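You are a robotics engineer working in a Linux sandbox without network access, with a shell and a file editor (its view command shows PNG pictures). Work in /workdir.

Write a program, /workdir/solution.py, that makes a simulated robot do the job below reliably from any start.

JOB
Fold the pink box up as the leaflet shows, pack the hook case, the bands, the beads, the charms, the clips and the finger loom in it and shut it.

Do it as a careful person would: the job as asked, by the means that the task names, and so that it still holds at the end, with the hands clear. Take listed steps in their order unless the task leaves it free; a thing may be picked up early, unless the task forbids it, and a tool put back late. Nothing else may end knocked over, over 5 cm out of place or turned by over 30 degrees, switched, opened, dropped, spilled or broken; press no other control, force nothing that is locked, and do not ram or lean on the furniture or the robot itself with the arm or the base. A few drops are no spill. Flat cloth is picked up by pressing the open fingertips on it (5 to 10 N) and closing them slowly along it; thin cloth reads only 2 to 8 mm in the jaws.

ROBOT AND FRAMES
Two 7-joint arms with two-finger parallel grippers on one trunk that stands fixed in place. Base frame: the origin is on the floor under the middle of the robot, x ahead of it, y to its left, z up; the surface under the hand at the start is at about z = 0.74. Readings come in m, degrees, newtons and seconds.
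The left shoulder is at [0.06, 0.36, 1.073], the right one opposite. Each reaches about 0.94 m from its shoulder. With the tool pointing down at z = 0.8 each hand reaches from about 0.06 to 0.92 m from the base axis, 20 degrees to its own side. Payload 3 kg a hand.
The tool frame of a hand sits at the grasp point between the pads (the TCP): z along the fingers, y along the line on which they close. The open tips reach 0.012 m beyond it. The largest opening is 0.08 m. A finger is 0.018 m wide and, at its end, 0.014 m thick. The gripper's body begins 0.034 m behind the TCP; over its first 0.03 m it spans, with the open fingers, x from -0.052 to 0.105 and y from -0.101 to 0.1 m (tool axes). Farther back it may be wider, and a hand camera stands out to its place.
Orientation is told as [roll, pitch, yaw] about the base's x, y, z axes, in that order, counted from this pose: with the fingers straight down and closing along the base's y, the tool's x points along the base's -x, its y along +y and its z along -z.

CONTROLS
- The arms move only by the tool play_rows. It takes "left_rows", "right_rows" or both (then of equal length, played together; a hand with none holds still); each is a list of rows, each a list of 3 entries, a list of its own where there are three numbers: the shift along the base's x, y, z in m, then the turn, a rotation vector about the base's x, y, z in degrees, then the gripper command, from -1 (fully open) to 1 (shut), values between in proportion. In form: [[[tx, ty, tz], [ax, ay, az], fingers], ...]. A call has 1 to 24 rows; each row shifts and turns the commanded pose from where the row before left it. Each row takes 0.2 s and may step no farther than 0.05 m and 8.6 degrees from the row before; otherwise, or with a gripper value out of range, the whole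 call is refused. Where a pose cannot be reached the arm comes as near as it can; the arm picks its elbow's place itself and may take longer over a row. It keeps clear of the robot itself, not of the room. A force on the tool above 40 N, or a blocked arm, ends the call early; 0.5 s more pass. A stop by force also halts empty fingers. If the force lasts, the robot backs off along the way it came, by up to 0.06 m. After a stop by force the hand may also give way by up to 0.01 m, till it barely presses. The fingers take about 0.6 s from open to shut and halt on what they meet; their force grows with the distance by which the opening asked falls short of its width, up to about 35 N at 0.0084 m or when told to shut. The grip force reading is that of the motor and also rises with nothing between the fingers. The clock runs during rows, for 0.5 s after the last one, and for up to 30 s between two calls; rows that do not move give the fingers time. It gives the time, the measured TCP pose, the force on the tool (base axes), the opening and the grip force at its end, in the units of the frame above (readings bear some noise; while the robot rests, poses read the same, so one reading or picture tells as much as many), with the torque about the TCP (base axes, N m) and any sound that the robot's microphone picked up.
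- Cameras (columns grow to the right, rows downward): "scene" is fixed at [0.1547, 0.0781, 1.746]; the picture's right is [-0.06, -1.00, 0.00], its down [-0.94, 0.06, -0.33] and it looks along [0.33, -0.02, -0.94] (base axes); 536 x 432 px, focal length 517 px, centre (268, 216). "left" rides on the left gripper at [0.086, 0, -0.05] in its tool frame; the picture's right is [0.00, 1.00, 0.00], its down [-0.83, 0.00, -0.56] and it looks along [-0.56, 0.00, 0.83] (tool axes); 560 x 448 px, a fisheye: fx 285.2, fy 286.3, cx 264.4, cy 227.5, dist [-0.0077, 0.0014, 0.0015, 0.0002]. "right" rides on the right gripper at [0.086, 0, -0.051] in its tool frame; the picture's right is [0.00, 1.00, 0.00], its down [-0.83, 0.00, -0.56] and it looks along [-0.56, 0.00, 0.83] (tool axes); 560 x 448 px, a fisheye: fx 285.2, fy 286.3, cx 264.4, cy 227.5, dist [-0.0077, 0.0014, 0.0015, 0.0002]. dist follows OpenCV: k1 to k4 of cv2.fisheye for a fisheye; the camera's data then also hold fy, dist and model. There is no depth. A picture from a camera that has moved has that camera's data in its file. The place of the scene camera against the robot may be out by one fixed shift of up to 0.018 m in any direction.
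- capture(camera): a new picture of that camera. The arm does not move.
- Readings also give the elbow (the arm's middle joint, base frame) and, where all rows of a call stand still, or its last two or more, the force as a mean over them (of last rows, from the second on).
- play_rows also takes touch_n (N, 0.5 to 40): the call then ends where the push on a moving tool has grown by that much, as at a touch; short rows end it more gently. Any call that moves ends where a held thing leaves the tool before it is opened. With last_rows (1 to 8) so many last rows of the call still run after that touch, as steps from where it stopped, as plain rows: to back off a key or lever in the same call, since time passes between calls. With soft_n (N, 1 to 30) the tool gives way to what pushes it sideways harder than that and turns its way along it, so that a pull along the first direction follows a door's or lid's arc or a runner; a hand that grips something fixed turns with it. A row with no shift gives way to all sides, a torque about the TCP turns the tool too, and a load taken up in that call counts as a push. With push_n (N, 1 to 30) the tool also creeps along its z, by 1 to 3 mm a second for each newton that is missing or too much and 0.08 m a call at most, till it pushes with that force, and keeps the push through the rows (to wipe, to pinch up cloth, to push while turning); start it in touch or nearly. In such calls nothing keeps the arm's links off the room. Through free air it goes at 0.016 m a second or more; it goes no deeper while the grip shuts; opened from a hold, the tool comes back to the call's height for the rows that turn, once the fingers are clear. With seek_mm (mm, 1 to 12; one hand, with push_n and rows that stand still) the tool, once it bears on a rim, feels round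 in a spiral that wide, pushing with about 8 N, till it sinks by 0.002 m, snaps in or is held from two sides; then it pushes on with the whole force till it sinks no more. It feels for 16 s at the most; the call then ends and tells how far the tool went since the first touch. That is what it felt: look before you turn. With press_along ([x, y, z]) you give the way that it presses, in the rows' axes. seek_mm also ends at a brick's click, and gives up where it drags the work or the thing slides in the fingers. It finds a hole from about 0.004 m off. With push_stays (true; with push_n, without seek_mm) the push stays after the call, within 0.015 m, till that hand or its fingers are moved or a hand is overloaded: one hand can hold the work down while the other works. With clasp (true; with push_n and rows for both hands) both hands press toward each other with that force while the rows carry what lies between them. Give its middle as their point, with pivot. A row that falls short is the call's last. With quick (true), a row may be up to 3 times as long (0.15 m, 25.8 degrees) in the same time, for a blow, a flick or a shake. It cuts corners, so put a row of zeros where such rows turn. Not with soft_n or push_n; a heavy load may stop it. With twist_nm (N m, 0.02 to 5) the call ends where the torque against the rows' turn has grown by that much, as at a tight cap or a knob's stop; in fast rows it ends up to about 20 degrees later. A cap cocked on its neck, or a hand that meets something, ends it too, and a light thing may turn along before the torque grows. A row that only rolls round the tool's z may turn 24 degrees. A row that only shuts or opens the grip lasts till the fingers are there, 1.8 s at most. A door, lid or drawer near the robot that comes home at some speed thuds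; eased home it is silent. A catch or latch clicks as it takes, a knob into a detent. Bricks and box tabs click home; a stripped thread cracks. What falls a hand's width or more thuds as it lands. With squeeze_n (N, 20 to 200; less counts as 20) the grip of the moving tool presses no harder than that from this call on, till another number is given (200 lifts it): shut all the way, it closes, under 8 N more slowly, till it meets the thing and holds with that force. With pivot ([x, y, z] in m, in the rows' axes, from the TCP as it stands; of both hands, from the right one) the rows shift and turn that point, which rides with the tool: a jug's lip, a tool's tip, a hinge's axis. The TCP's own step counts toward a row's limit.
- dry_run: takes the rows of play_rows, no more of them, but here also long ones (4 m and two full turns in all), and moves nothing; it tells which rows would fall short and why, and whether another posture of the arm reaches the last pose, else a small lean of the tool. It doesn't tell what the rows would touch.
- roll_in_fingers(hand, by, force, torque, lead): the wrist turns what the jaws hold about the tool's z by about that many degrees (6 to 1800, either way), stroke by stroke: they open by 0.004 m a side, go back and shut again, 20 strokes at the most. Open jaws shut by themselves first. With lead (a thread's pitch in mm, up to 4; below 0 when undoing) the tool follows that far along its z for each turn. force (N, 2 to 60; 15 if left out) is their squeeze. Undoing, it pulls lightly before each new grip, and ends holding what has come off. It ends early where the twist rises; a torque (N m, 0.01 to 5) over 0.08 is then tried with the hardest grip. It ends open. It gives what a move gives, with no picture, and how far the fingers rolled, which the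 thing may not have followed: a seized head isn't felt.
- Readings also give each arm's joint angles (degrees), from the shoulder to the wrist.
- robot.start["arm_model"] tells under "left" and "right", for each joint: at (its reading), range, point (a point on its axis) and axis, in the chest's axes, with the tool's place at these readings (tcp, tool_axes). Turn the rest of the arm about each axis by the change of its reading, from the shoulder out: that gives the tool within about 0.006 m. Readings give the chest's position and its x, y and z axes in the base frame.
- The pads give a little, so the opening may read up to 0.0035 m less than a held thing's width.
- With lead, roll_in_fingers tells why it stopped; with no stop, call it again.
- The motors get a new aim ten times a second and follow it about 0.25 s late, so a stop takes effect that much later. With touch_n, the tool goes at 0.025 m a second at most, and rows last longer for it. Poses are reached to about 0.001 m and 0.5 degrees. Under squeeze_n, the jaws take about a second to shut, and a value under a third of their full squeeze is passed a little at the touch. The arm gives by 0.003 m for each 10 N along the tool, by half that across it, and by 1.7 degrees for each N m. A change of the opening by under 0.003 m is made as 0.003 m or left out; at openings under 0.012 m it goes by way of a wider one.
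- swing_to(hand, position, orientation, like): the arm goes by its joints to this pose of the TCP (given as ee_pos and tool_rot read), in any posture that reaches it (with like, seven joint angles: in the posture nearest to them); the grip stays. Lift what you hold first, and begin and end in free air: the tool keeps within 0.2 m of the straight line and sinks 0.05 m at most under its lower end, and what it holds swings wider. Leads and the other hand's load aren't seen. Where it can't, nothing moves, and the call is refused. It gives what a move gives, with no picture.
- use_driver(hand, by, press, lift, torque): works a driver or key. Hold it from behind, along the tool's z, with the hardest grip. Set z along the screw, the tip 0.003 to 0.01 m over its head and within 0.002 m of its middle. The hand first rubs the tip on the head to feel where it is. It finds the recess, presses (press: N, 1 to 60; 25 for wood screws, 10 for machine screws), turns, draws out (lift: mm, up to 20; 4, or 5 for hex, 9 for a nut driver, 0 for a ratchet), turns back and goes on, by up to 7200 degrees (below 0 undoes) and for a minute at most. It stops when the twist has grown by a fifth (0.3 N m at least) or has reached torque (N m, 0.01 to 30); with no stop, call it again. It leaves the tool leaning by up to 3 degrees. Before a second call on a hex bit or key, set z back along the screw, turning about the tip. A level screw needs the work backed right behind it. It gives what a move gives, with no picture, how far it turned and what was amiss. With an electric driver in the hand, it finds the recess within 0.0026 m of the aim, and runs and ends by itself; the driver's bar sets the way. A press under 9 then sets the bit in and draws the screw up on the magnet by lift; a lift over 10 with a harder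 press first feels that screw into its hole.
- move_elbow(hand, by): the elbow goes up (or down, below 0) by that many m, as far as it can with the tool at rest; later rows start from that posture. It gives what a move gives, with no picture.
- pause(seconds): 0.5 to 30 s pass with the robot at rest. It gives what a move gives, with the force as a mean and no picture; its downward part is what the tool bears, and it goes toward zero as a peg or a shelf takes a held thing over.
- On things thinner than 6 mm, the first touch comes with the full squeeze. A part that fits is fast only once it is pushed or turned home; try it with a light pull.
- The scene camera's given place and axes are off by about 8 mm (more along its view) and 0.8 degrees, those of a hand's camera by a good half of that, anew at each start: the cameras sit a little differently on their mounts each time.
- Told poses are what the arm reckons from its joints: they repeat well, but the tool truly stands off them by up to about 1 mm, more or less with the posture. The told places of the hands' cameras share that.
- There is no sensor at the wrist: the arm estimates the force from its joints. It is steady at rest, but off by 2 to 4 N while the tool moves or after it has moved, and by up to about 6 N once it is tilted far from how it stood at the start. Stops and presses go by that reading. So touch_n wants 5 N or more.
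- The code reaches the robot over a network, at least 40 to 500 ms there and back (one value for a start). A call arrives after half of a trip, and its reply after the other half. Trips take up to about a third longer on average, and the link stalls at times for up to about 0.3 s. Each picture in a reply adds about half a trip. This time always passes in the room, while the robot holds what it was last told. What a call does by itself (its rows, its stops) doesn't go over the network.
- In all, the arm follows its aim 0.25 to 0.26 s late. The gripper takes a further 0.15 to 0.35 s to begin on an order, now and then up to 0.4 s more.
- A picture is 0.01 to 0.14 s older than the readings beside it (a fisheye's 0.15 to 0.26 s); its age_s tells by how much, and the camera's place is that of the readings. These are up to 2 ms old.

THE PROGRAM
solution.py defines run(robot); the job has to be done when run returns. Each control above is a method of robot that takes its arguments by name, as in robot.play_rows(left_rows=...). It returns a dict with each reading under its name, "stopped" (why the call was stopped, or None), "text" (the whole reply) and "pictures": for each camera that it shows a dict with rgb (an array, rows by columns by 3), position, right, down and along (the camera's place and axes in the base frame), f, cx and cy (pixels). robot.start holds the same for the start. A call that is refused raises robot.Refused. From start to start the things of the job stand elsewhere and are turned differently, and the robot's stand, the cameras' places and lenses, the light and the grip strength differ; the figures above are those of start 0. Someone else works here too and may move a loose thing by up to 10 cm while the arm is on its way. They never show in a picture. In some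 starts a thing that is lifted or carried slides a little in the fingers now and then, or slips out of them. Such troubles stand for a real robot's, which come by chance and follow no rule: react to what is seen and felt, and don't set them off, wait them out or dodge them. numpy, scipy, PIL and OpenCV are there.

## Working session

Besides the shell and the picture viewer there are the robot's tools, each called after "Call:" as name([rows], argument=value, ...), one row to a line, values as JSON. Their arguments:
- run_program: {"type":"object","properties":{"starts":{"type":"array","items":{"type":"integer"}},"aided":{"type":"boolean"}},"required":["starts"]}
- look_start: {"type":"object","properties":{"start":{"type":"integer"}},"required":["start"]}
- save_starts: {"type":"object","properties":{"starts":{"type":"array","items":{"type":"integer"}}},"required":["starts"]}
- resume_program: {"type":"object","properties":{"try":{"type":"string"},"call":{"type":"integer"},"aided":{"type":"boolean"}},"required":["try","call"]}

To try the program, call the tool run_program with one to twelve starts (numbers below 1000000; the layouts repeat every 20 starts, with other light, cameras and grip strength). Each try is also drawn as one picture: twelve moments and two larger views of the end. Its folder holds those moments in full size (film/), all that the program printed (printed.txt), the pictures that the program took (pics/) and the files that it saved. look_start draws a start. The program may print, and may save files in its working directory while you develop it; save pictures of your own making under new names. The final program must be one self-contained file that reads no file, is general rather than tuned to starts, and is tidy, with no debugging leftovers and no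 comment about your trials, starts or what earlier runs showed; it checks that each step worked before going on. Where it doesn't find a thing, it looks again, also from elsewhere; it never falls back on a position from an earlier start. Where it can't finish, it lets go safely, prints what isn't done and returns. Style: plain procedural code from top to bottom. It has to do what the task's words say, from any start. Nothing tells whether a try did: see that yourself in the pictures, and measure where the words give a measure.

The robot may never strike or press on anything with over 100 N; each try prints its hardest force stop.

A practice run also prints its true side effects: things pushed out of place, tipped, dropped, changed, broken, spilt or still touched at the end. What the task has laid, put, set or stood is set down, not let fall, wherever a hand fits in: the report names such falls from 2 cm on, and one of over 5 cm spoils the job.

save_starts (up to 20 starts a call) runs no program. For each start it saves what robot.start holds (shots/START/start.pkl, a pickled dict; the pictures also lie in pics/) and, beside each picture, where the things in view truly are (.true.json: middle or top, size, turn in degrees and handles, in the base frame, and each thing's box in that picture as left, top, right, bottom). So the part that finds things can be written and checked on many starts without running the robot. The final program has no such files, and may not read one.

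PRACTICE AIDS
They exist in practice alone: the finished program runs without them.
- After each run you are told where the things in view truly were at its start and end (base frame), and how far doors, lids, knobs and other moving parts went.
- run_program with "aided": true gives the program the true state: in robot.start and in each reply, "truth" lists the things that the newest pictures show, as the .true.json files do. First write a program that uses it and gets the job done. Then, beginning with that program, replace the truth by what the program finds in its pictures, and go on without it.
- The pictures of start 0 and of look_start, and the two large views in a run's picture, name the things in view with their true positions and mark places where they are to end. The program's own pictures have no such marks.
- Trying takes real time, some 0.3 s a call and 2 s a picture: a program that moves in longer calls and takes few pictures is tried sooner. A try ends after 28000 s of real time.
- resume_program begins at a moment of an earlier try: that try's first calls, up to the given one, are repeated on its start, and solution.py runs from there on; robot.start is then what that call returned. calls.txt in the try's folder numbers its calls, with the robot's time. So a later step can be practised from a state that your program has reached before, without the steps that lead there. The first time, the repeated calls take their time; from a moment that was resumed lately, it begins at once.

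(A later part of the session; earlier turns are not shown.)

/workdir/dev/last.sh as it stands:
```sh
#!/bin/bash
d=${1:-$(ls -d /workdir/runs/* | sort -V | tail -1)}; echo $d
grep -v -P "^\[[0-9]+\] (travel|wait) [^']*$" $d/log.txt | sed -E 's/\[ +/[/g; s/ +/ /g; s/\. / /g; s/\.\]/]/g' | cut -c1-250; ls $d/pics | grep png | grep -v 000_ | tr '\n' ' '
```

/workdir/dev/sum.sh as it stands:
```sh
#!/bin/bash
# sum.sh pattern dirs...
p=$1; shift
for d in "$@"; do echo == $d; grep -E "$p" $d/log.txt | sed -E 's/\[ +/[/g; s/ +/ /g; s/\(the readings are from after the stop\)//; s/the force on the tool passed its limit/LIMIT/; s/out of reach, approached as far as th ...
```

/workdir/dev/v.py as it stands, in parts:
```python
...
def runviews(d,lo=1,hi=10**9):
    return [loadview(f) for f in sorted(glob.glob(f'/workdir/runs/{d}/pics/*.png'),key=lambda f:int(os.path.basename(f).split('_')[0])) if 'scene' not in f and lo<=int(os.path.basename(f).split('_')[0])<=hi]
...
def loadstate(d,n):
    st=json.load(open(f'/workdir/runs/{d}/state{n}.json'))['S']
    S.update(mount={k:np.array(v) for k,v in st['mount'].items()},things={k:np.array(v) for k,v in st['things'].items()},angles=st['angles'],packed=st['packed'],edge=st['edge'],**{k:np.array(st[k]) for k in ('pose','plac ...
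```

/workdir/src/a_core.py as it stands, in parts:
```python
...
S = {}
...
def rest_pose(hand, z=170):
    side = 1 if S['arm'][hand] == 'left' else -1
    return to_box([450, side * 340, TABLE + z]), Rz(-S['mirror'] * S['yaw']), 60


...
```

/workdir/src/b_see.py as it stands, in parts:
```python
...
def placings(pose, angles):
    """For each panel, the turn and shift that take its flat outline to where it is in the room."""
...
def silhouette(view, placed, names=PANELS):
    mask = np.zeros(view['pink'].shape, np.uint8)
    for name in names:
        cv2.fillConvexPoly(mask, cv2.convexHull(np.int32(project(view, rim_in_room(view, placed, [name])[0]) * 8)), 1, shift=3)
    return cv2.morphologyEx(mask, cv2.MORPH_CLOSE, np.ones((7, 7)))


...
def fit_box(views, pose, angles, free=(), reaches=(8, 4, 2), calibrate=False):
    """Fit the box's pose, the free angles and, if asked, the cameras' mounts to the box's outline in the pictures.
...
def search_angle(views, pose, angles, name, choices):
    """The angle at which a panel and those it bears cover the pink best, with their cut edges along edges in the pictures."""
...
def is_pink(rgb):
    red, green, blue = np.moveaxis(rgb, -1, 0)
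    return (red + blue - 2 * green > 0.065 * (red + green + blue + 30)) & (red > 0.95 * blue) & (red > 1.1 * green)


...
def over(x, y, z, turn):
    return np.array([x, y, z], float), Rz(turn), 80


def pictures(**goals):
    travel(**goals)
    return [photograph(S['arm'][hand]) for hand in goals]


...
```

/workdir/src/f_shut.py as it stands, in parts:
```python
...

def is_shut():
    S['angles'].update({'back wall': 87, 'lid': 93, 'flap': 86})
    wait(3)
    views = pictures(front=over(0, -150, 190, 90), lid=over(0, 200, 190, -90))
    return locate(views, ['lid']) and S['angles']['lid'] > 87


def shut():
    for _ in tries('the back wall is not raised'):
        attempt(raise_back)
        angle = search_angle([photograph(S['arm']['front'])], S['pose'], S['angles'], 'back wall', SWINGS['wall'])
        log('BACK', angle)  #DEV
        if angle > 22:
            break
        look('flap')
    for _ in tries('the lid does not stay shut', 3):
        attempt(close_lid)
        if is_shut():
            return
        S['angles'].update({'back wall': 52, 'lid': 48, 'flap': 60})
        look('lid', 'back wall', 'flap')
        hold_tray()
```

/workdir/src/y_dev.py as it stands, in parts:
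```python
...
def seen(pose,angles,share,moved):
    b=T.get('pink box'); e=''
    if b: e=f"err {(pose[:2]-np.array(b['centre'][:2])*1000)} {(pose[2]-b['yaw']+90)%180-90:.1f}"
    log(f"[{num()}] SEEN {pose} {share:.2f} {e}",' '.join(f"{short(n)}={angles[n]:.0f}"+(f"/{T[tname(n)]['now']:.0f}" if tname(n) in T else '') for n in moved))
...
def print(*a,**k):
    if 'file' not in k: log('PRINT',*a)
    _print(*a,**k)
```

```bash
cd /workdir; dev/last.sh | cut -c1-200 | sed -n '/BACK/,$p'
```

```text
BACK 38.0
[413] lower_lid<close_lid l[-0.6 258.7 44.4] F[3 -1 3] g80 li=5 |[0 1 1] -0 0
[414] lower_lid<close_lid l[0 63.4 120.8] F[1 -1 1] g80 li=26 |[0 1 2] -0 0
[415] lower_lid<close_lid l[0.1 50.8 74.5] F[2 -1 1] g80 fabaea=92 bawa=91 li=42 |[0 1 2] -0 0
[416] lower_lid<close_lid f[-0.2 -73.4 56.2] F[1 1 0] g59 fabaea=92 bawa=91 li=42 |[0 0 1] 1 0
[417] lower_lid<close_lid f[0.1 -162.9 113.4] F[0 1 -1] g59 l[0.2 41.9 64.8] F[1 -2 4] g80 fabaea=92 bawa=91 li=56 |[-1 -7 1] 1 0
[418] close_lid<attempt l[0.2 41.9 64.7] F[1 -2 4] g80 fabaea=92 bawa=91 li=56 |[-1 -7 1] 1 0
[419] tuck_flap<close_lid f[-0 -82.2 137.2] F[-1 1 1] g50 fabaea=92 bawa=91 li=55 |[-1 -8 1] 1 0
[420] tuck_flap<close_lid f[0.1 -78.1 112.3] F[0 1 2] g50 l[0.1 42 64.7] F[1 -3 2] g80 fabaea=92 bawa=91 li=56 fl=58 |[-1 -7 1] -0 0
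[421] tuck_flap<close_lid f[-0 -76.6 102.7] F[1 0 2] g50 l[0.2 42.2 64.8] F[1 -3 2] g80 fabaea=92 bawa=90 li=59 fl=60 |[-1 -4 1] -0 0
[422] tuck_flap<close_lid f[-0.4 -73.1 90.8] F[1 0 4] g50 l[0.3 42.3 64.6] F[1 -1 0] g80 fabaea=92 bawa=90 li=64 fl=62 |[-2 3 1] -0 0
[423] tuck_flap<close_lid f[-0.1 -66.8 80 ] F[1 -2 4] g50 l[0.4 42 63.6] F[1 1 1] g80 fabaea=92 bawa=89 li=66 fl=86 |[-2 3 1] -0 0
[424] tuck_flap<close_lid f[-0.4 -64 72.6] F[0 -3 3] g50 l[0.3 40.9 63 ] F[1 1 -1] g80 fabaea=92 bawa=89 li=65 fl=100 |[-2 2 2] -0 0
[425] tuck_flap<close_lid f[-0.1 -63.2 65.1] F[0 -1 3] g50 l[0.6 39.8 61.7] F[2 1 0] g80 bawa=89 li=67 fl=104 |[-2 2 2] -0 0
[426] tuck_flap<close_lid f[0 -64.9 57.9] F[0 -1 3] g50 l[0.4 39.3 59.4] F[1 0 1] g80 bawa=89 li=71 fl=102 |[-2 2 1] -0 0
[427] tuck_flap<close_lid f[-0.3 -65.3 56.3] F[1 -1 3] g50 l[0.3 38.9 58.6] F[1 0 2] g80 bawa=89 li=72 fl=102 |[-2 2 1] -0 0
[428] tuck_flap<close_lid l[0.3 37.8 53.5] F[1 3 2] g80 bawa=88 li=81 fl=98 |[-2 2 2] -0 0
[429] tuck_flap<close_lid f[0.1 -124.9 70.1] F[-1 1 1] g50 fabaea=89 nebaea=89 bawa=86 li=82 fl=92 |[-2 0 1] -0 0
[430] tuck_flap<close_lid l[0.1 35.1 46 ] F[1 -1 3] g80 fabaea=89 nebaea=89 bawa=87 li=93 fl=86 |[-2 -2 1] -0 0
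[431] wait<close_lid fabaea=89 nebaea=89 bawa=87 li=94 |[-2 -2 1] -0 0
[432] close_lid<attempt l[0.8 39.6 64.8] F[0 -2 0] g80 fabaea=89 nebaea=89 bawa=87 li=94 fl=86 |[-2 -2 1] -0 0
[433] wait<is_shut fabaea=89 nebaea=89 |[-2 -2 1] -0 0
[434] travel<pictures f[-0 -150.8 189.8] F[-1 0 -1] g80 l[0.4 200.8 190.2] F[0 0 2] g80 |[-2 -2 1] -0 0
[435] cap left |[-2 -2 1] -0 0
[436] cap right 
[436] SEEN [438.2 112.7 -0 ] 0.70 err [-1.8 -0.3] -0.0 li=89/94
PRINT The box is folded, packed and shut.
[437] travel<retire f[12.6 -227.5 169.5] F[-1 1 0] g59 l[11.9 454 170.3] F[1 -2 2] g60 li=94
END t=909 fasi=90 nesi=90 fafrea=90 nefrea=90 fabaea=89 nebaea=89 frwa=89 wato=88 inwa=91 bawa=87 li=94 fawi=89 newi=88 fl=86
454_right.png 466_left.png 490_left.png 491_right.png 494_scene.png 
```

```bash
cd /workdir; ls runs/069_start118/pics | grep png | tr '\n' ' '; echo; for s in 102 115 119 128; do ls runs/068_start$s/pics | grep png | sort -n | tail -6 | tr '\n' ' '; echo; done; cat > /tmp/t.py <<'E'
exec(open('dev/v.py').read())
np.set_printoptions(precision=1,suppress=True)
def test(d,st,views):
    loadstate(st,7); S['angles'].update({'back wall': 87, 'lid': 93, 'flap': 86})
    pose,ang,share=fit_box(views,S['pose'],S['angles'],reaches=(12,6,3))
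    out=[]
    for v in views:
        sil=silhouette(v,placings(pose,ang))>0; pink=is_pink(v['rgb']); c=v['clear']>0
        out.append((round((pink&~sil&c).sum()/(sil&c).sum(),2), round((~pink&sil&c).sum()/(sil&c).sum(),2)))
    p2,a2,s2=fit_box(views,pose,ang,['lid'],(5,2))
    print(d,pose,round(share,2),out,round(a2['lid']),round(s2,2), search_angle(views,pose,ang,'lid',np.arange(20,101,2)))
for s in (102,115,119,128):
    d=f'068_start{s}'; v=runviews(d)[-4:]; test(d,d,v[:2]); test(d,d,v[:3]); test(d,d,v[2:3])
test('070','068_start118',runviews('070_start118')[-2:])
test('069','068_start118',runviews('069_start118',486,487))
test('069','068_start118',runviews('069_start118')[-2:])
E
python3 /tmp/t.py
```

```text
453_right.png 465_left.png 473_left.png 476_left.png 479_left.png 482_left.png 486_left.png 487_right.png 489_left.png 490_right.png 492_left.png 493_right.png 504_left.png 507_left.png 510_left.png 513_left.png 517_left.png 518_right.png 520_scene.png 
398_right.png 417_right.png 418_left.png 420_right.png 421_left.png 424_scene.png 
470_right.png 489_right.png 490_left.png 492_right.png 493_left.png 495_scene.png 
458_right.png 477_right.png 478_left.png 480_right.png 481_left.png 483_scene.png 
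443_right.png 462_right.png 463_left.png 465_right.png 466_left.png 468_scene.png 
068_start102 [ 443.6 -113.7   -0.8] 0.79 [(np.float64(0.19), np.float64(0.06)), (np.float64(0.16), np.float64(0.08))] 94 0.83 94.0
068_start102 [ 443.6 -114.2   -0.6] 0.76 [(np.float64(0.19), np.float64(0.07)), (np.float64(0.16), np.float64(0.08)), (np.float64(0.01), np.float64(0.09))] 94 0.79 94.0
068_start102 [ 443.7 -115.8   -0.7] 0.87 [(np.float64(0.01), np.float64(0.09))] 92 0.9 96.0
068_start115 [ 389.5 -118.1   -1.1] 0.84 [(np.float64(0.0), np.float64(0.08)), (np.float64(0.33), np.float64(0.08))] 94 0.88 94.0
068_start115 [ 389.2 -119.3   -0.7] 0.81 [(np.float64(0.0), np.float64(0.09)), (np.float64(0.33), np.float64(0.08)), (np.float64(0.01), np.float64(0.06))] 94 0.86 94.0
068_start115 [ 388.8 -120.1   -0.9] 0.94 [(np.float64(0.0), np.float64(0.07))] 93 0.95 94.0
068_start119 [ 397.5 -115.7   -0.3] 0.88 [(np.float64(0.01), np.float64(0.07)), (np.float64(0.41), np.float64(0.07))] 93 0.9 92.0
068_start119 [ 397.7 -116.2   -0.1] 0.87 [(np.float64(0.01), np.float64(0.07)), (np.float64(0.41), np.float64(0.07)), (np.float64(0.01), np.float64(0.06))] 93 0.91 94.0
068_start119 [ 397.8 -116.6   -0.1] 0.92 [(np.float64(0.01), np.float64(0.06))] 93 0.94 96.0
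068_start128 [ 536.2 -122.6    0.3] 0.85 [(np.float64(0.0), np.float64(0.06)), (np.float64(0.14), np.float64(0.07))] 93 0.89 96.0
068_start128 [ 536.1 -123.2    0.3] 0.85 [(np.float64(0.0), np.float64(0.07)), (np.float64(0.15), np.float64(0.07)), (np.float64(0.01), np.float64(0.08))] 93 0.89 96.0
068_start128 [ 536.  -123.6    0.2] 0.91 [(np.float64(0.01), np.float64(0.08))] 93 0.92 96.0
070 [439.3 112.7  -0.2] 0.69 [(np.float64(0.08), np.float64(0.05)), (np.float64(0.22), np.float64(0.08))] 94 0.74 90.0
069 [437.3 135.4  -0.7] 0.16 [(np.float64(0.59), np.float64(0.34)), (np.float64(0.4), np.float64(0.31))] 90 0.2 20.0
069 [446.8 102.4   5.4] 0.05 [(np.float64(1.13), np.float64(0.2)), (np.float64(0.47), np.float64(0.78))] 92 0.06 48.0
```

```bash
cd /workdir; python3 - <<'E'
p='src/f_shut.py'; s=open(p).read()
a=s.index("def is_shut"); b=s.index("def shut")
s=s[:a]+'''def is_shut():
    """Look at the box from both ends and from the side, where a gaping lid shows best."""
    views = pictures(front=over(0, -150, 190, 90), lid=over(0, 200, 190, -90))
    views += pictures(front=over(-110, -20, 130, 0), lid=rest_pose('lid'))[:1]
    S['angles'].update({'back wall': 87, 'lid': 93, 'flap': 86})
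    pose = fit_box(views, S['pose'], S['angles'], reaches=(12, 6, 3))[0]
    _, angles, share = fit_box(views, pose, S['angles'], ['lid'], (5, 2))
    seen(pose, angles, share, ['lid'])  #DEV
    return share > 0.5 and abs(angles['lid'] - 93) < 6


'''+s[b:]
open(p,'w').write(s)
E
f(){ grep -E "^\[($2)\]" runs/068_start$1/log.txt | sed -E 's/\[ +/[/g; s/ +/ /g' | cut -c1-220; echo; }; f 106 '5[5-9]|6[0-4]'; f 106 '18[89]|19[0-5]'; f 119 '21[89]|22[0-9]|23[0-2]'; python3 dev/jo.py runs/068_start106 63 2>&1 | tail -5; cat dev/jo.py
```

```text
[55] travel<hold_down f[29.4 -110.5 30.4] F[-1 1 1] g0 |[0 0 1] -0 0
[56] travel<hold_down f[29.7 -109.9 10.8] F[0 0 1] g0 |[0 0 1] -0 0
[57] hold_down<slide_blank f[29.3 -110. 3.4] F[-2 -2 8] g0 |[0 0 2] -0 0
[58] hold_down<slide_blank f[29.3 -110. 3.4] F[-2 -3 11] g0 |[0 1 2] -0 0
[59] travel<hold_down l[29.6 168.4 29.6] F[1 0 1] g0 |[0 1 2] -0 0
[60] travel<hold_down l[29.7 168.1 9.3] F[-1 -2 1] g0 |[0 1 2] -0 0
[61] hold_down<slide_blank l[30.3 168.1 3.1] F[-2 1 12] g0 |[0 1 2] -0 0
[62] hold_down<slide_blank l[30.3 168.1 3.1] F[-2 1 10] g0 |[0 1 2] -0 0
[63] slide_blank<attempt l[35.9 124. 3.2] F[-1 0 1] g10 f[75.7 -152.2 3.4] F[-1 0 2] g0 ['stopped in row 8 (left hand): the force on the tool passed its limit at 40 N (the readings are from after the stop); the commanded
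[64] attempt<place_blank l[36.7 124.9 18.1] F[0 0 1] g0 f[75.8 -151.8 18.6] F[-1 1 0] g0 |[23 -37 2] 5 0

[188] hold_down<raise_front l[0.4 29.9 4.1] F[-1 2 14] g40 |[0 0 1] -0 0
[189] hold_down<raise_front l[0.5 29.8 3.9] F[-2 5 24] g40 |[0 -1 1] -0 0
[190] travel<catch_edge f[-0. -188.4 25.6] F[1 0 0] g31 |[0 -1 1] -0 0
[191] travel<catch_edge f[-0. -187.6 5.7] F[-1 3 0] g20 |[0 -1 1] -0 0
[192] catch_edge<raise_edge f[-0.3 -187.2 1.5] F[-2 1 7] g20 |[0 -1 1] -0 0
[193] catch_edge<raise_edge f[-0.2 -187.2 1.4] F[-2 1 10] g20 |[0 -1 1] -0 0
[194] catch_edge<raise_edge f[0.6 -184.7 1.6] F[0 -1 -1] g20 ['stopped in row 4 (right hand): the force on the tool passed its limit at 40 N (the readings are from after the stop); the commanded pose is now the measured 
[195] attempt<fold_front l[0.7 30.3 18.7] F[1 -1 1] g40 f[0.7 -185. 16.4] F[-1 2 1] g20 |[1 -1 1] -0 0

[218] roll_front<attempt f[1.9 -68.7 49.3] F[1 -3 4] g44 fafrea=98 nefrea=98 frwa=91 wato=59 inwa=7 |[0 -1 1] 0 0
[219] roll_front<attempt f[2.6 -53.4 29.4] F[2 -1 1] g39 ['stopped in row 23 (right hand): the held thing left the tool; the commanded pose is now the measured one'] fafrea=92 nefrea=92 frwa=88 wato=68 inwa=58 |[1 1 2] 0
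[220] roll_front<attempt f[0.5 -54.5 29.1] F[2 0 3] g39 fafrea=90 nefrea=90 frwa=88 wato=69 inwa=58 |[-1 1 1] 0 0
[221] wait<roll_front fafrea=90 nefrea=90 frwa=88 wato=69 inwa=58 |[-1 1 1] 0 0
[222] roll_front<attempt f[-0.5 -58. 9.4] F[1 1 2] g30 fafrea=90 nefrea=90 frwa=88 wato=91 inwa=64 |[-1 2 1] 0 0
[223] roll_front<attempt f[-0.2 -66. 9.2] F[1 0 1] g17 fafrea=90 nefrea=90 frwa=89 wato=76 inwa=95 |[-1 -1 2] 0 0
[224] roll_front<attempt f[-0.6 -68.1 8.9] F[0 0 0] g9 fafrea=90 nefrea=90 frwa=90 wato=70 inwa=110 |[-1 1 2] 0 0
[225] grip<roll_front f[-0.6 -68.1 8.9] F[0 0 0] g9 fafrea=90 nefrea=90 frwa=90 wato=70 inwa=110 |[-1 1 2] 0 0
[226] roll_front<attempt f[-0.3 -67.5 5.4] F[0 -1 0] g9 ['heard: click, click', "stopped in row 8 (right hand): the force on the tool changed by as much as was asked; the commanded pose now lies on the row's line, as far
[227] grip<roll_front f[-0.6 -68.6 5.2] F[0 0 0] g30 fafrea=90 nefrea=90 frwa=90 wato=80 inwa=99 |[-2 0 2] 0 0
[228] travel<lock_front f[-0.2 -65.7 75.6] F[1 -1 0] g60 fafrea=90 nefrea=90 frwa=90 wato=80 inwa=99 |[-1 0 2] -1 0
[229] travel<lock_front f[-0.4 -65.9 55.3] F[0 -1 0] g60 fafrea=90 nefrea=90 frwa=90 wato=80 inwa=99 |[-1 0 2] -1 0
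[230] lock_front<attempt f[-0.4 -64.5 50.4] F[1 -2 3] g60 ['stopped in row 6 (right hand): the force on the tool passed its limit at 40 N (the readings are from after the stop); the commanded pose is now the measured one
[231] attempt<fold_front l[-1.3 164.5 19.4] F[2 -1 0] g70 f[0.4 -65.2 64.7] F[0 0 -1] g60 fafrea=90 nefrea=90 frwa=89 wato=90 inwa=90 |[-1 0 2] -1 0
[232] travel<pictures f[0.1 -150.7 189.2] F[0 -1 0] g80 l[-0.1 200. 189.9] F[0 -2 2] g80 |[-1 0 2] -1 0

87 r [ 418 -138 755] [-42 53 60 141 -84 44 45] e[ 313 -492 1232] l [435 140 755] [-52 73 69 139 -94 64 36] e[ 311 558 1139]
164 r [ 400 -184 942] [-75 71 102 151 -70 79 -13] e[ 212 -622 1195] l [405 117 756] [ -56 78 68 143 -100 57 -4] e[ 298 581 1109]
235 r [400 -99 827] [-49 57 77 144 -78 57 -2] e[ 301 -512 1232] l [405 134 756] [ -60 79 69 145 -100 61 -6] e[ 286 594 1103]
315 r [ 629 -159 868] [-41 57 70 111 -62 63 57] e[ 321 -487 1222] l [449 341 924] [-97 77 99 150 -76 83 53] e[ 104 673 1157]
390 r [443 26 757] [-33 82 67 124 -96 49 1] e[ 367 -471 1087] l [439 185 760] [-56 78 74 140 -97 81 -1] e[ 300 578 1115]
import json,numpy as np,sys
np.set_printoptions(suppress=True,linewidth=200)
L=[json.loads(l) for l in open(f'{sys.argv[1]}/joints.txt')]
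k=int(sys.argv[2]) if len(sys.argv)>2 else 3
for d in L[::k]:
    print(d['n'],*[f"{a[0]} {np.round(np.array(d[a+'_ee_pos'])*1000).astype(int)} {np.round(d[a+'_joint angles']).astype(int)} e{np.round(np.array(d[a+'_elbow'])*1000).astype(int)}".replace('  ',' ').replace('  ',' ') for a in ('right','left')])
```

```bash
cd /workdir; f(){ grep -E "^\[($2)\]" runs/068_start$1/log.txt | sed -E 's/\[ +/[/g; s/ +/ /g' | cut -c1-160; echo; }; f 115 '2[89]|3[0-9]|4[0-4]'; f 115 '26[4-9]|27[0-9]'; N=80 dev/sum.sh "INHAND|PACKED" runs/068_start1{15,18}
```

```text
[28] travel<retire f[108. -304.8 170. ] F[-1 4 0] g60 |[52 98 1] -6 0
[29] travel<pictures l[-82. 268. 115.7] F[1 0 1] g63 |[52 98 1] -6 0
[30] cap left |[52 98 1] -6 0
[30] THING charms err [1.2 -0.3] 0
[31] pick<carry l[-82.4 267.6 31.1] F[0 2 -2] g63 |[52 98 1] -6 0
[32] pick<carry l[-81.7 267.8 11. ] F[1 2 0] g63 ["left hand out of reach, approached as far as the arm can: row 5 (row 5: the arm would meet the robot's body; 
[33] travel<pictures l[-81.2 268.8 114.9] F[2 0 0] g63 |[52 98 1] -6 0
[34] cap left |[52 98 1] -6 0
[34] THING charms err [1. -0.3] 0
[35] pick<carry l[-80.6 268.7 29.8] F[3 0 0] g63 |[52 98 1] -6 0
[36] pick<carry l[-81.4 267.9 7. ] F[1 0 1] g63 |[52 98 1] -6 0
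[37] grip<pick l[-80.2 268.4 7.1] F[1 0 1] g43 |[52 98 1] -6 0
[38] cap left |[52 98 1] -6 0
[39] travel<carry l[98.7 455.3 68.1] F[1 2 0] g43 |[52 98 1] -6 0
[40] cap left |[52 98 1] -6 0
[41] carry<park l[97.9 454.7 32.4] F[1 1 0] g43 |[52 98 1] -6 0
[42] carry<park l[98.6 454.8 7.4] F[1 0 0] g43 |[52 98 1] -6 0
[43] grip<carry l[98.5 454.8 7.2] F[0 0 0] g50 |[52 98 1] -6 0
[44] carry<park l[98.3 454.8 33.7] F[2 2 0] g50 |[52 98 1] -6 0

[264] nudge<pack l[-46.8 8. 10.2] F[0 -1 0] g0 |[-1 -1 2] 0 0
[265] travel<pictures l[-69.7 383.2 116.4] F[0 1 0] g62 |[-1 -1 2] 0 0
[266] cap left |[-1 -1 2] 0 0
[266] THING beads err [0.9 -0.3] 0
[267] pick<carry l[-70. 382.4 31.3] F[2 3 1] g62 |[-1 -1 2] 0 0
[268] pick<carry l[-69.7 382.7 12. ] F[1 0 1] g62 ["left hand out of reach, approached as far as the arm can: row 5 (row 5: the arm would meet the robot's body;
[269] travel<pictures l[-70.7 382.7 114.9] F[3 2 2] g62 |[-1 -1 2] 0 0
[270] cap left |[-1 -1 2] 0 0
[270] THING beads err [0.9 -0.3] 0
[271] pick<carry l[-70.5 382. 30.1] F[1 1 1] g62 |[-1 -1 2] 0 0
[272] pick<carry l[-70.6 382.2 7. ] F[0 1 1] g62 |[-1 -1 2] 0 0
[273] grip<pick l[-70.7 382.3 6.6] F[0 2 0] g42 |[-1 -1 2] 0 0
[274] cap left |[-1 -1 2] 0 0
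[275] travel<carry l[72.3 454.7 68. ] F[1 -1 -1] g42 |[-1 -1 2] 0 0
[276] cap left |[-1 -1 2] 0 0
[277] carry<park l[72.3 454.3 32. ] F[0 2 0] g42 |[-1 -1 2] 0 0
[278] carry<park l[71.9 454.5 6.8] F[0 2 -1] g42 |[-1 -1 2] 0 0
[279] grip<carry l[71.9 454.5 6.7] F[0 3 -1] g49 |[-1 -1 2] 0 0

== runs/068_start115
INHAND clips [71. 106.2] [-0.9 0.5]
INHAND charms [68.5 89.7] [-1. 0.7]
INHAND hook case [67.2 67.3] [-0.6 -14.6]
INHAND charms [70.2 93.7] [0.8 -0.4]
INHAND bands [71. 91.] [-1.1 -0.7]
INHAND beads [70.7 91. ] [-0. 0.6]
INHAND beads [71.8 95.2] [0.4 -0.7]
INHAND finger loom [68.3 96.4] [-0.1 -2.9]
INHAND clips [72.3 103.3] [-4.3 8.2]
INHAND hook case [63.5 52.8] [-0.3 7.4]
PACKED hook case (array([8.3, 48.3, 0. ]), 179.32829014470906)
PACKED finger loom (array([39.8, 19.6, 0. ]), 179.07083088813175)
PACKED clips (array([-38.6, 16. , 0. ]), 7.004013965244359)
PACKED bands (array([-48.6, -30.4, 0. ]), 62.46370893450698)
PACKED beads (array([-1.2, -30.9, 0. ]), 131.62922293580533)
PACKED charms (array([45.9, -32. , 0. ]), 162.3049232847791)
== runs/068_start118
INHAND bands [73.2 92.1] [-0.8 -0.3]
INHAND hook case [67.3 41.7] [3.8 18.1]
INHAND beads [71.2 103.7] [3.3 2. ]
INHAND charms [72.1 94.6] [-0.6 0.5]
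INHAND bands [71.9 95.6] [0.7 -2. ]
INHAND beads [71.1 95.1] [-0.4 -1.3]
INHAND finger loom [72.9 81.9] [-1.6 -2.1]
INHAND finger loom [71.3 98.1] [-0.1 1.8]
INHAND clips [70.1 108.8] [0. 0.1]
INHAND clips [67.1 114.2] [4.2 3.4]
INHAND hook case [70.8 61. ] [-0.6 -0.3]
PACKED hook case (array([8.5, 49.1, 0. ]), -180.80843544666274)
PACKED finger loom (array([38.8, 20.3, 0. ]), -178.31626565633903)
PACKED clips (array([-40.4, 17.8, 0. ]), -53.237480993105976)
PACKED bands (array([-46. , -31.7, 0. ]), -199.53005657690838)
PACKED beads (array([-0.4, -29.9, 0. ]), 30.51917467044446)
PACKED charms (array([46.1, -31.1, 0. ]), 10.447042254215207)
```

```bash
cd /workdir; for d in runs/066_* runs/068_*; do echo $d $(grep -E "THING|INHAND|STEP 6" $d/log.txt | sed -E 's/.*THING ([a-z]+).*/\1/; s/INHAND.*/+/; s/.*STEP 6.*/|/' | tr '\n' ' '); done; grep -l "left the tool" runs/06*/log.txt | while read f; do grep "left the tool" $f | awk '{print $2}' | sort | uniq -c; done | awk '{a[$2]+=$1} END {for (k in a) print k, a[k]}'; ls runs/068_start115; head -5 runs/068_start115/calls.txt
```

```text
runs/066_start0 finger + finger finger + clips + charms + bands + beads + finger + clips + hook + hook finger clips bands beads charms |
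runs/066_start14 hook + finger + clips + charms + bands + beads + finger + clips + hook + hook finger clips bands beads charms |
runs/066_start15 clips clips clips clips clips clips
runs/066_start18 bands bands bands bands bands bands
runs/066_start19 clips clips clips + finger + hook + charms + bands + beads + finger finger finger finger finger finger
runs/066_start2 bands +
runs/066_start6 hook + finger + clips + charms + bands + beads + finger finger finger finger finger finger
runs/066_start8 hook + clips + finger + bands + charms + charms + bands + beads + finger + clips + hook + hook finger clips bands beads charms |
runs/068_start102 bands + charms + bands + beads + finger + clips + hook + hook finger clips bands beads charms |
runs/068_start106 hook + finger + clips + charms + bands + beads + finger + clips + hook + hook finger clips bands beads charms |
runs/068_start115 clips + charms charms + hook + charms + bands + beads beads + beads + finger + clips + hook + hook finger clips bands beads charms |
runs/068_start118 bands + hook + beads + charms + bands + beads + finger + finger + clips + clips + hook + hook finger clips bands beads charms |
runs/068_start119 clips + finger + hook hook + charms + bands + beads + finger + clips + hook + hook finger clips bands beads charms |
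runs/068_start128 hook + clips + finger + bands + charms + charms + bands + beads + finger + clips + hook + hook finger clips bands beads charms |
roll_front<attempt 13
travel<carry 1
calls.txt
film
film.png
joints.txt
log.txt
pics
printed.txt
solution.py
state1.json
state2.json
state3.json
state4.json
state5.json
state6.json
state7.json
1 3.8 s swing_to
2 7.8 s swing_to
3 9.8 s play_rows
4 10.0 s capture
5 10.4 s capture
```

```bash
cd /workdir; grep -l "travel<carry.*left the tool" runs/06*/log.txt; grep -B9 -A22 "travel<carry.*left the tool" runs/06*/log.txt | sed -E 's/^runs[^ ]*log.txt.//; s/\[ +/[/g; s/ +/ /g' | cut -c1-200; echo; grep -B3 -A8 "THING hook" runs/068_start119/log.txt | sed -E 's/\[ +/[/g; s/ +/ /g' | cut -c1-200 | head -14
```

```text
runs/066_start0/log.txt
[14] STEP 1 t=22
[15] travel<retire l[-85.6 375.1 169.8] F[1 0 0] g60 |[11 0 1] -3 0
[16] travel<pictures f[43.4 -235.6 114.4] F[2 0 -1] g46 |[11 0 1] -3 0
[17] cap right |[11 0 1] -3 0
[17] THING finger loom err [0.2 -0.9] 0
[18] pick<carry f[43.4 -236.6 29.4] F[1 0 0] g46 |[11 0 1] -3 0
[19] pick<carry f[44.5 -236.8 4.4] F[2 0 0] g46 |[11 0 1] -3 0
[20] grip<pick f[44.5 -236.9 4.5] F[2 0 0] g25 |[11 0 1] -3 0
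[21] cap right |[11 0 1] -3 0
[22] travel<carry f[43.5 -324.5 68.4] F[0 2 1] g12 ['stopped in row 7 (right hand): the held thing left the tool; the commanded pose is now the measured one'] |[11 0 1] -3 0
[23] cap right |[11 0 1] -3 0
INHAND finger loom [71.1 78.8] [11.1 -66.6]
[24] travel<pictures f[44.2 -236.6 114.9] F[2 -2 -3] g46 |[11 0 1] -3 0
[25] cap right |[11 0 1] -3 0
[25] THING finger loom err [1.4 -2.3] -1
[26] travel<pictures f[43.3 -320.5 115.2] F[1 0 0] g46 |[11 0 1] -3 0
[27] cap right |[11 0 1] -3 0
[27] THING finger loom err [1. -0.6] -1
[28] pick<carry f[43.1 -318.5 29.5] F[2 0 0] g46 |[11 0 1] -3 0
[29] pick<carry f[42.6 -318.6 4.1] F[2 0 0] g46 |[11 0 1] -3 0
[30] grip<pick f[42.6 -318.7 4.4] F[2 0 0] g25 |[11 0 1] -3 0
[31] cap right |[11 0 1] -3 0
[32] travel<carry f[43.8 -325.3 67.8] F[0 1 -1] g25 |[11 0 1] -3 0
[33] cap right |[11 0 1] -3 0
INHAND finger loom [69.4 81.1] [1.8 -1.6]
[34] carry<park f[43.7 -324.8 32.1] F[2 -1 0] g25 |[11 0 1] -3 0
[35] carry<park f[44. -324.8 4.8] F[0 -2 -1] g25 |[11 0 1] -3 0
[36] grip<carry f[44. -325. 5.] F[0 -2 -1] g32 |[11 0 1] -3 0
[37] carry<park f[43.3 -325.4 34.5] F[3 0 1] g32 |[11 0 1] -3 0
[38] travel<pictures f[-39.1 -219.6 115.4] F[1 0 -1] g56 |[11 0 1] -3 0
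[39] cap right |[11 0 1] -3 0
[39] THING clips err [0.2 -0.1] 0

[39] carry<park f[86.8 -364. 34.5] F[1 0 -1] g32 |[37 96 1] 26 0
[40] travel<pictures f[98.8 -189.9 115.4] F[0 -1 -1] g40 |[37 96 1] 26 0
[41] cap right |[37 96 1] 26 0
[41] THING hook case err [0.7 0.9] -0
[42] pick<carry f[97.1 -188.3 30.4] F[1 1 0] g40 |[37 96 1] 26 0
[43] pick<carry f[96.6 -188.7 5.2] F[0 1 0] g40 |[37 96 1] 26 0
[44] grip<pick f[96.6 -188.5 5.4] F[0 1 0] g0 |[37 96 1] 26 0
[45] grip<pick f[96.6 -188.5 5.4] F[0 1 0] g40 |[37 96 1] 26 0
[46] travel<pictures f[96.8 -188.8 115.6] F[0 0 -1] g40 |[37 96 1] 26 0
[47] cap right |[37 96 1] 26 0
[48] travel<pictures f[56.4 -129.2 210.9] F[1 0 -2] g80 |[37 96 1] 26 0
[49] cap right |[37 96 1] 26 0
[50] travel<pictures f[195.4 -197.9 116.2] F[0 0 -1] g40 |[37 96 1] 26 0
[51] cap right |[37 96 1] 26 0
```

```bash
cd /workdir; cat dev/mont.py; grep -B1 INHAND runs/068_start118/log.txt | grep cap | tr '\n' ' '; ls runs/068_start118/pics | grep png | sort -n | tr '\n' ' '
```

```text
import sys,glob
from PIL import Image
import numpy as np
d=sys.argv[1]; pat=sys.argv[2]; crop=[int(v) for v in sys.argv[3].split(',')] if len(sys.argv)>3 else None; sc=float(sys.argv[4]) if len(sys.argv)>4 else 1; cols=int(sys.argv[5]) if len(sys.argv)>5 else 3
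fs=[f for f in sorted(glob.glob(f'{d}/{pat}.png')) if '/000_' not in f]
ims=[Image.open(f).convert('RGB') for f in fs]
if crop: ims=[i.crop(crop) for i in ims]
ims=[i.resize((int(i.width*sc),int(i.height*sc)),Image.LANCZOS) for i in ims]
w=max(i.width for i in ims);h=max(i.height for i in ims); cols=min(cols,len(ims)); rows=-(-len(ims)//cols)
o=Image.new('RGB',(w*cols,h*rows))
for k,i in enumerate(ims): o.paste(i,(k%cols*w,k//cols*h))
o.save('/workdir/view/m.png'); print([f.split('/')[-1] for f in fs])
[23] cap left   |[ 10 113   1] 23 0 [36] cap right   |[ 10 113   1] 23 0 [49] cap left   |[ 10 113   1] 23 0 [225] cap left   |[ 1 -1  2] 1 0 [241] cap left   |[ 1 -1  2] 1 0 [257] cap left   |[ 1 -1  2] 1 0 [274] cap right   |[ 1 -1  1] 1 0 [286] cap right   |[ 1 -1  1] 1 0 [298] cap right   |[ 1 -1  1] 1 0 [310] cap right   |[ 1 -1  1] 1 0 [322] cap right   |[ 1 -1  1] 1 0 000_left.png 000_right.png 000_scene.png 005_left.png 006_right.png 009_left.png 010_right.png 012_left.png 013_right.png 016_left.png 017_right.png 021_left.png 026_left.png 029_left.png 038_right.png 043_right.png 046_right.png 055_left.png 060_left.png 062_left.png 070_left.png 071_right.png 087_left.png 088_right.png 105_left.png 106_right.png 108_left.png 110_right.png 112_left.png 113_right.png 133_left.png 135_right.png 155_left.png 156_right.png 164_left.png 165_right.png 184_left.png 185_right.png 203_left.png 204_right.png 209_left.png 210_right.png 231_left.png 232_right.png 256_left.png 257_right.png 260_left.png 264_left.png 267_left.png 277_left.png 281_left.png 284_left.png 294_left.png 298_left.png 301_left.png 312_right.png 316_right.png 319_right.png 325_right.png 329_right.png 331_right.png 338_right.png 342_right.png 344_right.png 350_right.png 354_right.png 357_right.png 363_right.png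 367_right.png 369_right.png 375_right.png 380_left.png 381_right.png 388_left.png 389_right.png 408_left.png 409_right.png 432_left.png 433_right.png 451_left.png 452_right.png 464_left.png 481_scene.png 
```

```bash
cd /workdir; python3 - <<'E'
from PIL import Image
fs='267_left 301_left 331_right 357_right 367_right 369_right'.split()
o=Image.new('RGB',(1260,672))
for k,f in enumerate(fs): o.paste(Image.open(f'runs/068_start118/pics/{f}.png').resize((420,336),Image.LANCZOS),(k%3*420,k//3*336))
o.save('view/m.png')
E
```

```text
(no output)
```

View /workdir/view/m.png

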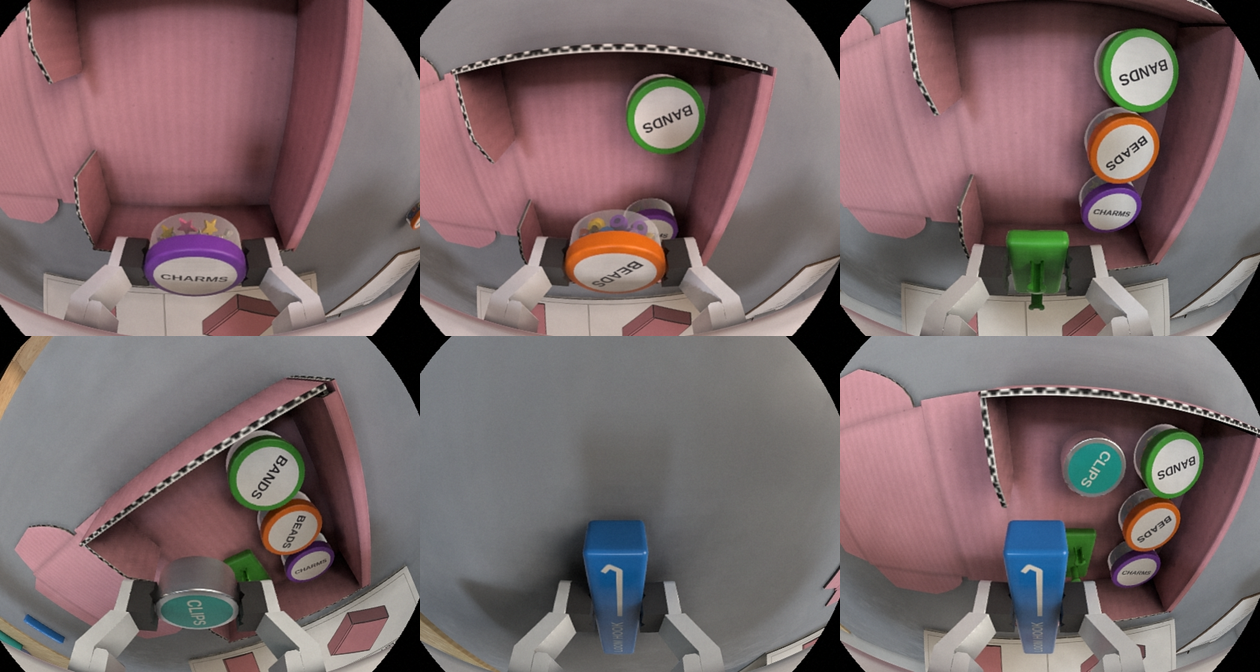

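```bash
cd /workdir; for d in runs/066_* runs/068_*; do echo $d $(grep -oE "^\[[0-9]+\] [a-z_<]+|heard: [a-z, ]*" $d/log.txt | grep -B1 heard | grep -v "^--" | tr '\n' ' ') $(grep -A1 "STEP 4" $d/log.txt | head -1) $(grep "STEP 5" $d/log.txt); done | cut -c1-220; N=400 dev/sum.sh "SEEN.*(frwa|fawi|newi|fl=|fasi)" runs/068_* | grep -oE "(frwa|wato|fawi|newi|fl|fasi|nesi|fabaea|nebaea|fafrea|nefrea)=[0-9/-]+" | sort | awk -F= '{a[$1]=a[$1]" "$2} END {for (k in a) print k, a[k]}'
```

```text
runs/066_start0 [252] roll_front<attempt heard: click, click [219] STEP 4 t=402 [259] STEP 5 t=488
runs/066_start14 [204] roll_front<attempt heard: click, click [170] STEP 4 t=291 [211] STEP 5 t=371
runs/066_start15
runs/066_start18
runs/066_start19 [247] lock_front<attempt heard: click, click [208] STEP 4 t=436 [252] STEP 5 t=533
runs/066_start2
runs/066_start6 [208] roll_front<attempt heard: click, click [174] STEP 4 t=306 [215] STEP 5 t=385
runs/066_start8 [229] roll_front<attempt heard: click, click [195] STEP 4 t=356 [236] STEP 5 t=441
runs/068_start102 [175] roll_front<attempt heard: click, click [139] STEP 4 t=274 [182] STEP 5 t=361
runs/068_start106 [233] roll_front<attempt heard: click, click [185] STEP 4 t=362 [240] STEP 5 t=474
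runs/068_start115 [224] roll_front<attempt heard: click, click [190] STEP 4 t=382 [231] STEP 5 t=467
runs/068_start118 [209] roll_front<attempt heard: click, click [174] STEP 4 t=361 [216] STEP 5 t=456
runs/068_start119 [226] roll_front<attempt heard: click, click [191] STEP 4 t=382 [234] STEP 5 t=472
runs/068_start128 [219] roll_front<attempt heard: click, click [184] STEP 4 t=316 [226] STEP 5 t=396
newi  89/88 89/88 89/88 89/89 89/89 93/92
fl  41/44 44/44 44/44 44/44 46/45 47/46
fafrea  80/81 82/82 82/82 82/84 84/83 84/84
nefrea  78/83 80/82 82/84 84/84 86/84 86/86
fasi  50/51 50/51 50/51 50/51 51/51 51/51 51/52 51/52 51/52 51/52 52/54 52/54 75/77 75/77 76/77 76/77 76/78 76/78 77/78 77/79 77/79 78/79 78/80 80/78 82/86 83/85 84/85 85/85 85/86 85/86 85/86 85/86 86/86 86/86 86/87 86/87
wato  -19/-0 33/31 34/33 35/32 35/33 36/35 37/33
frwa  48/50 48/50 49/50 50/50 50/50 50/50 9/0
fabaea  90/90 92/91 94/92 94/92 94/93 94/95
fawi  87/87 88/88 89/89 89/89 89/90 90/89
nesi  -1/0 -1/0 -1/0 0/0 0/0 1/0 50/50 50/50 51/52 52/52 53/52 53/52 75/77 76/77 76/77 77/78 77/78 78/78 78/78 78/79 78/79 79/79 79/80 80/81 85/85 86/85 86/86 86/86 86/86 86/86 86/87 87/86 87/87 87/87 87/87 88/88
nebaea  94/92 94/93 94/94 96/92 96/93 96/94
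```

```bash
cd /workdir; python3 - <<'E'
from PIL import Image
im=Image.open('runs/068_start118/pics/016_left.png'); import glob
fs=['runs/068_start102/pics/005_left.png','runs/068_start102/pics/006_right.png']
o=Image.new('RGB',(1120,448))
for k,f in enumerate(fs): o.paste(Image.open(f).rotate(180),(k*560,0))
o.save('view/m.png')
E
ls view | head -30
```

```text
a.png
leaf.png
m.png
sheet_left0.png
sheet_left1.png
sheet_right0.png
sheet_right1.png
sheet_scene0.png
sheet_scene1.png
top.png
```

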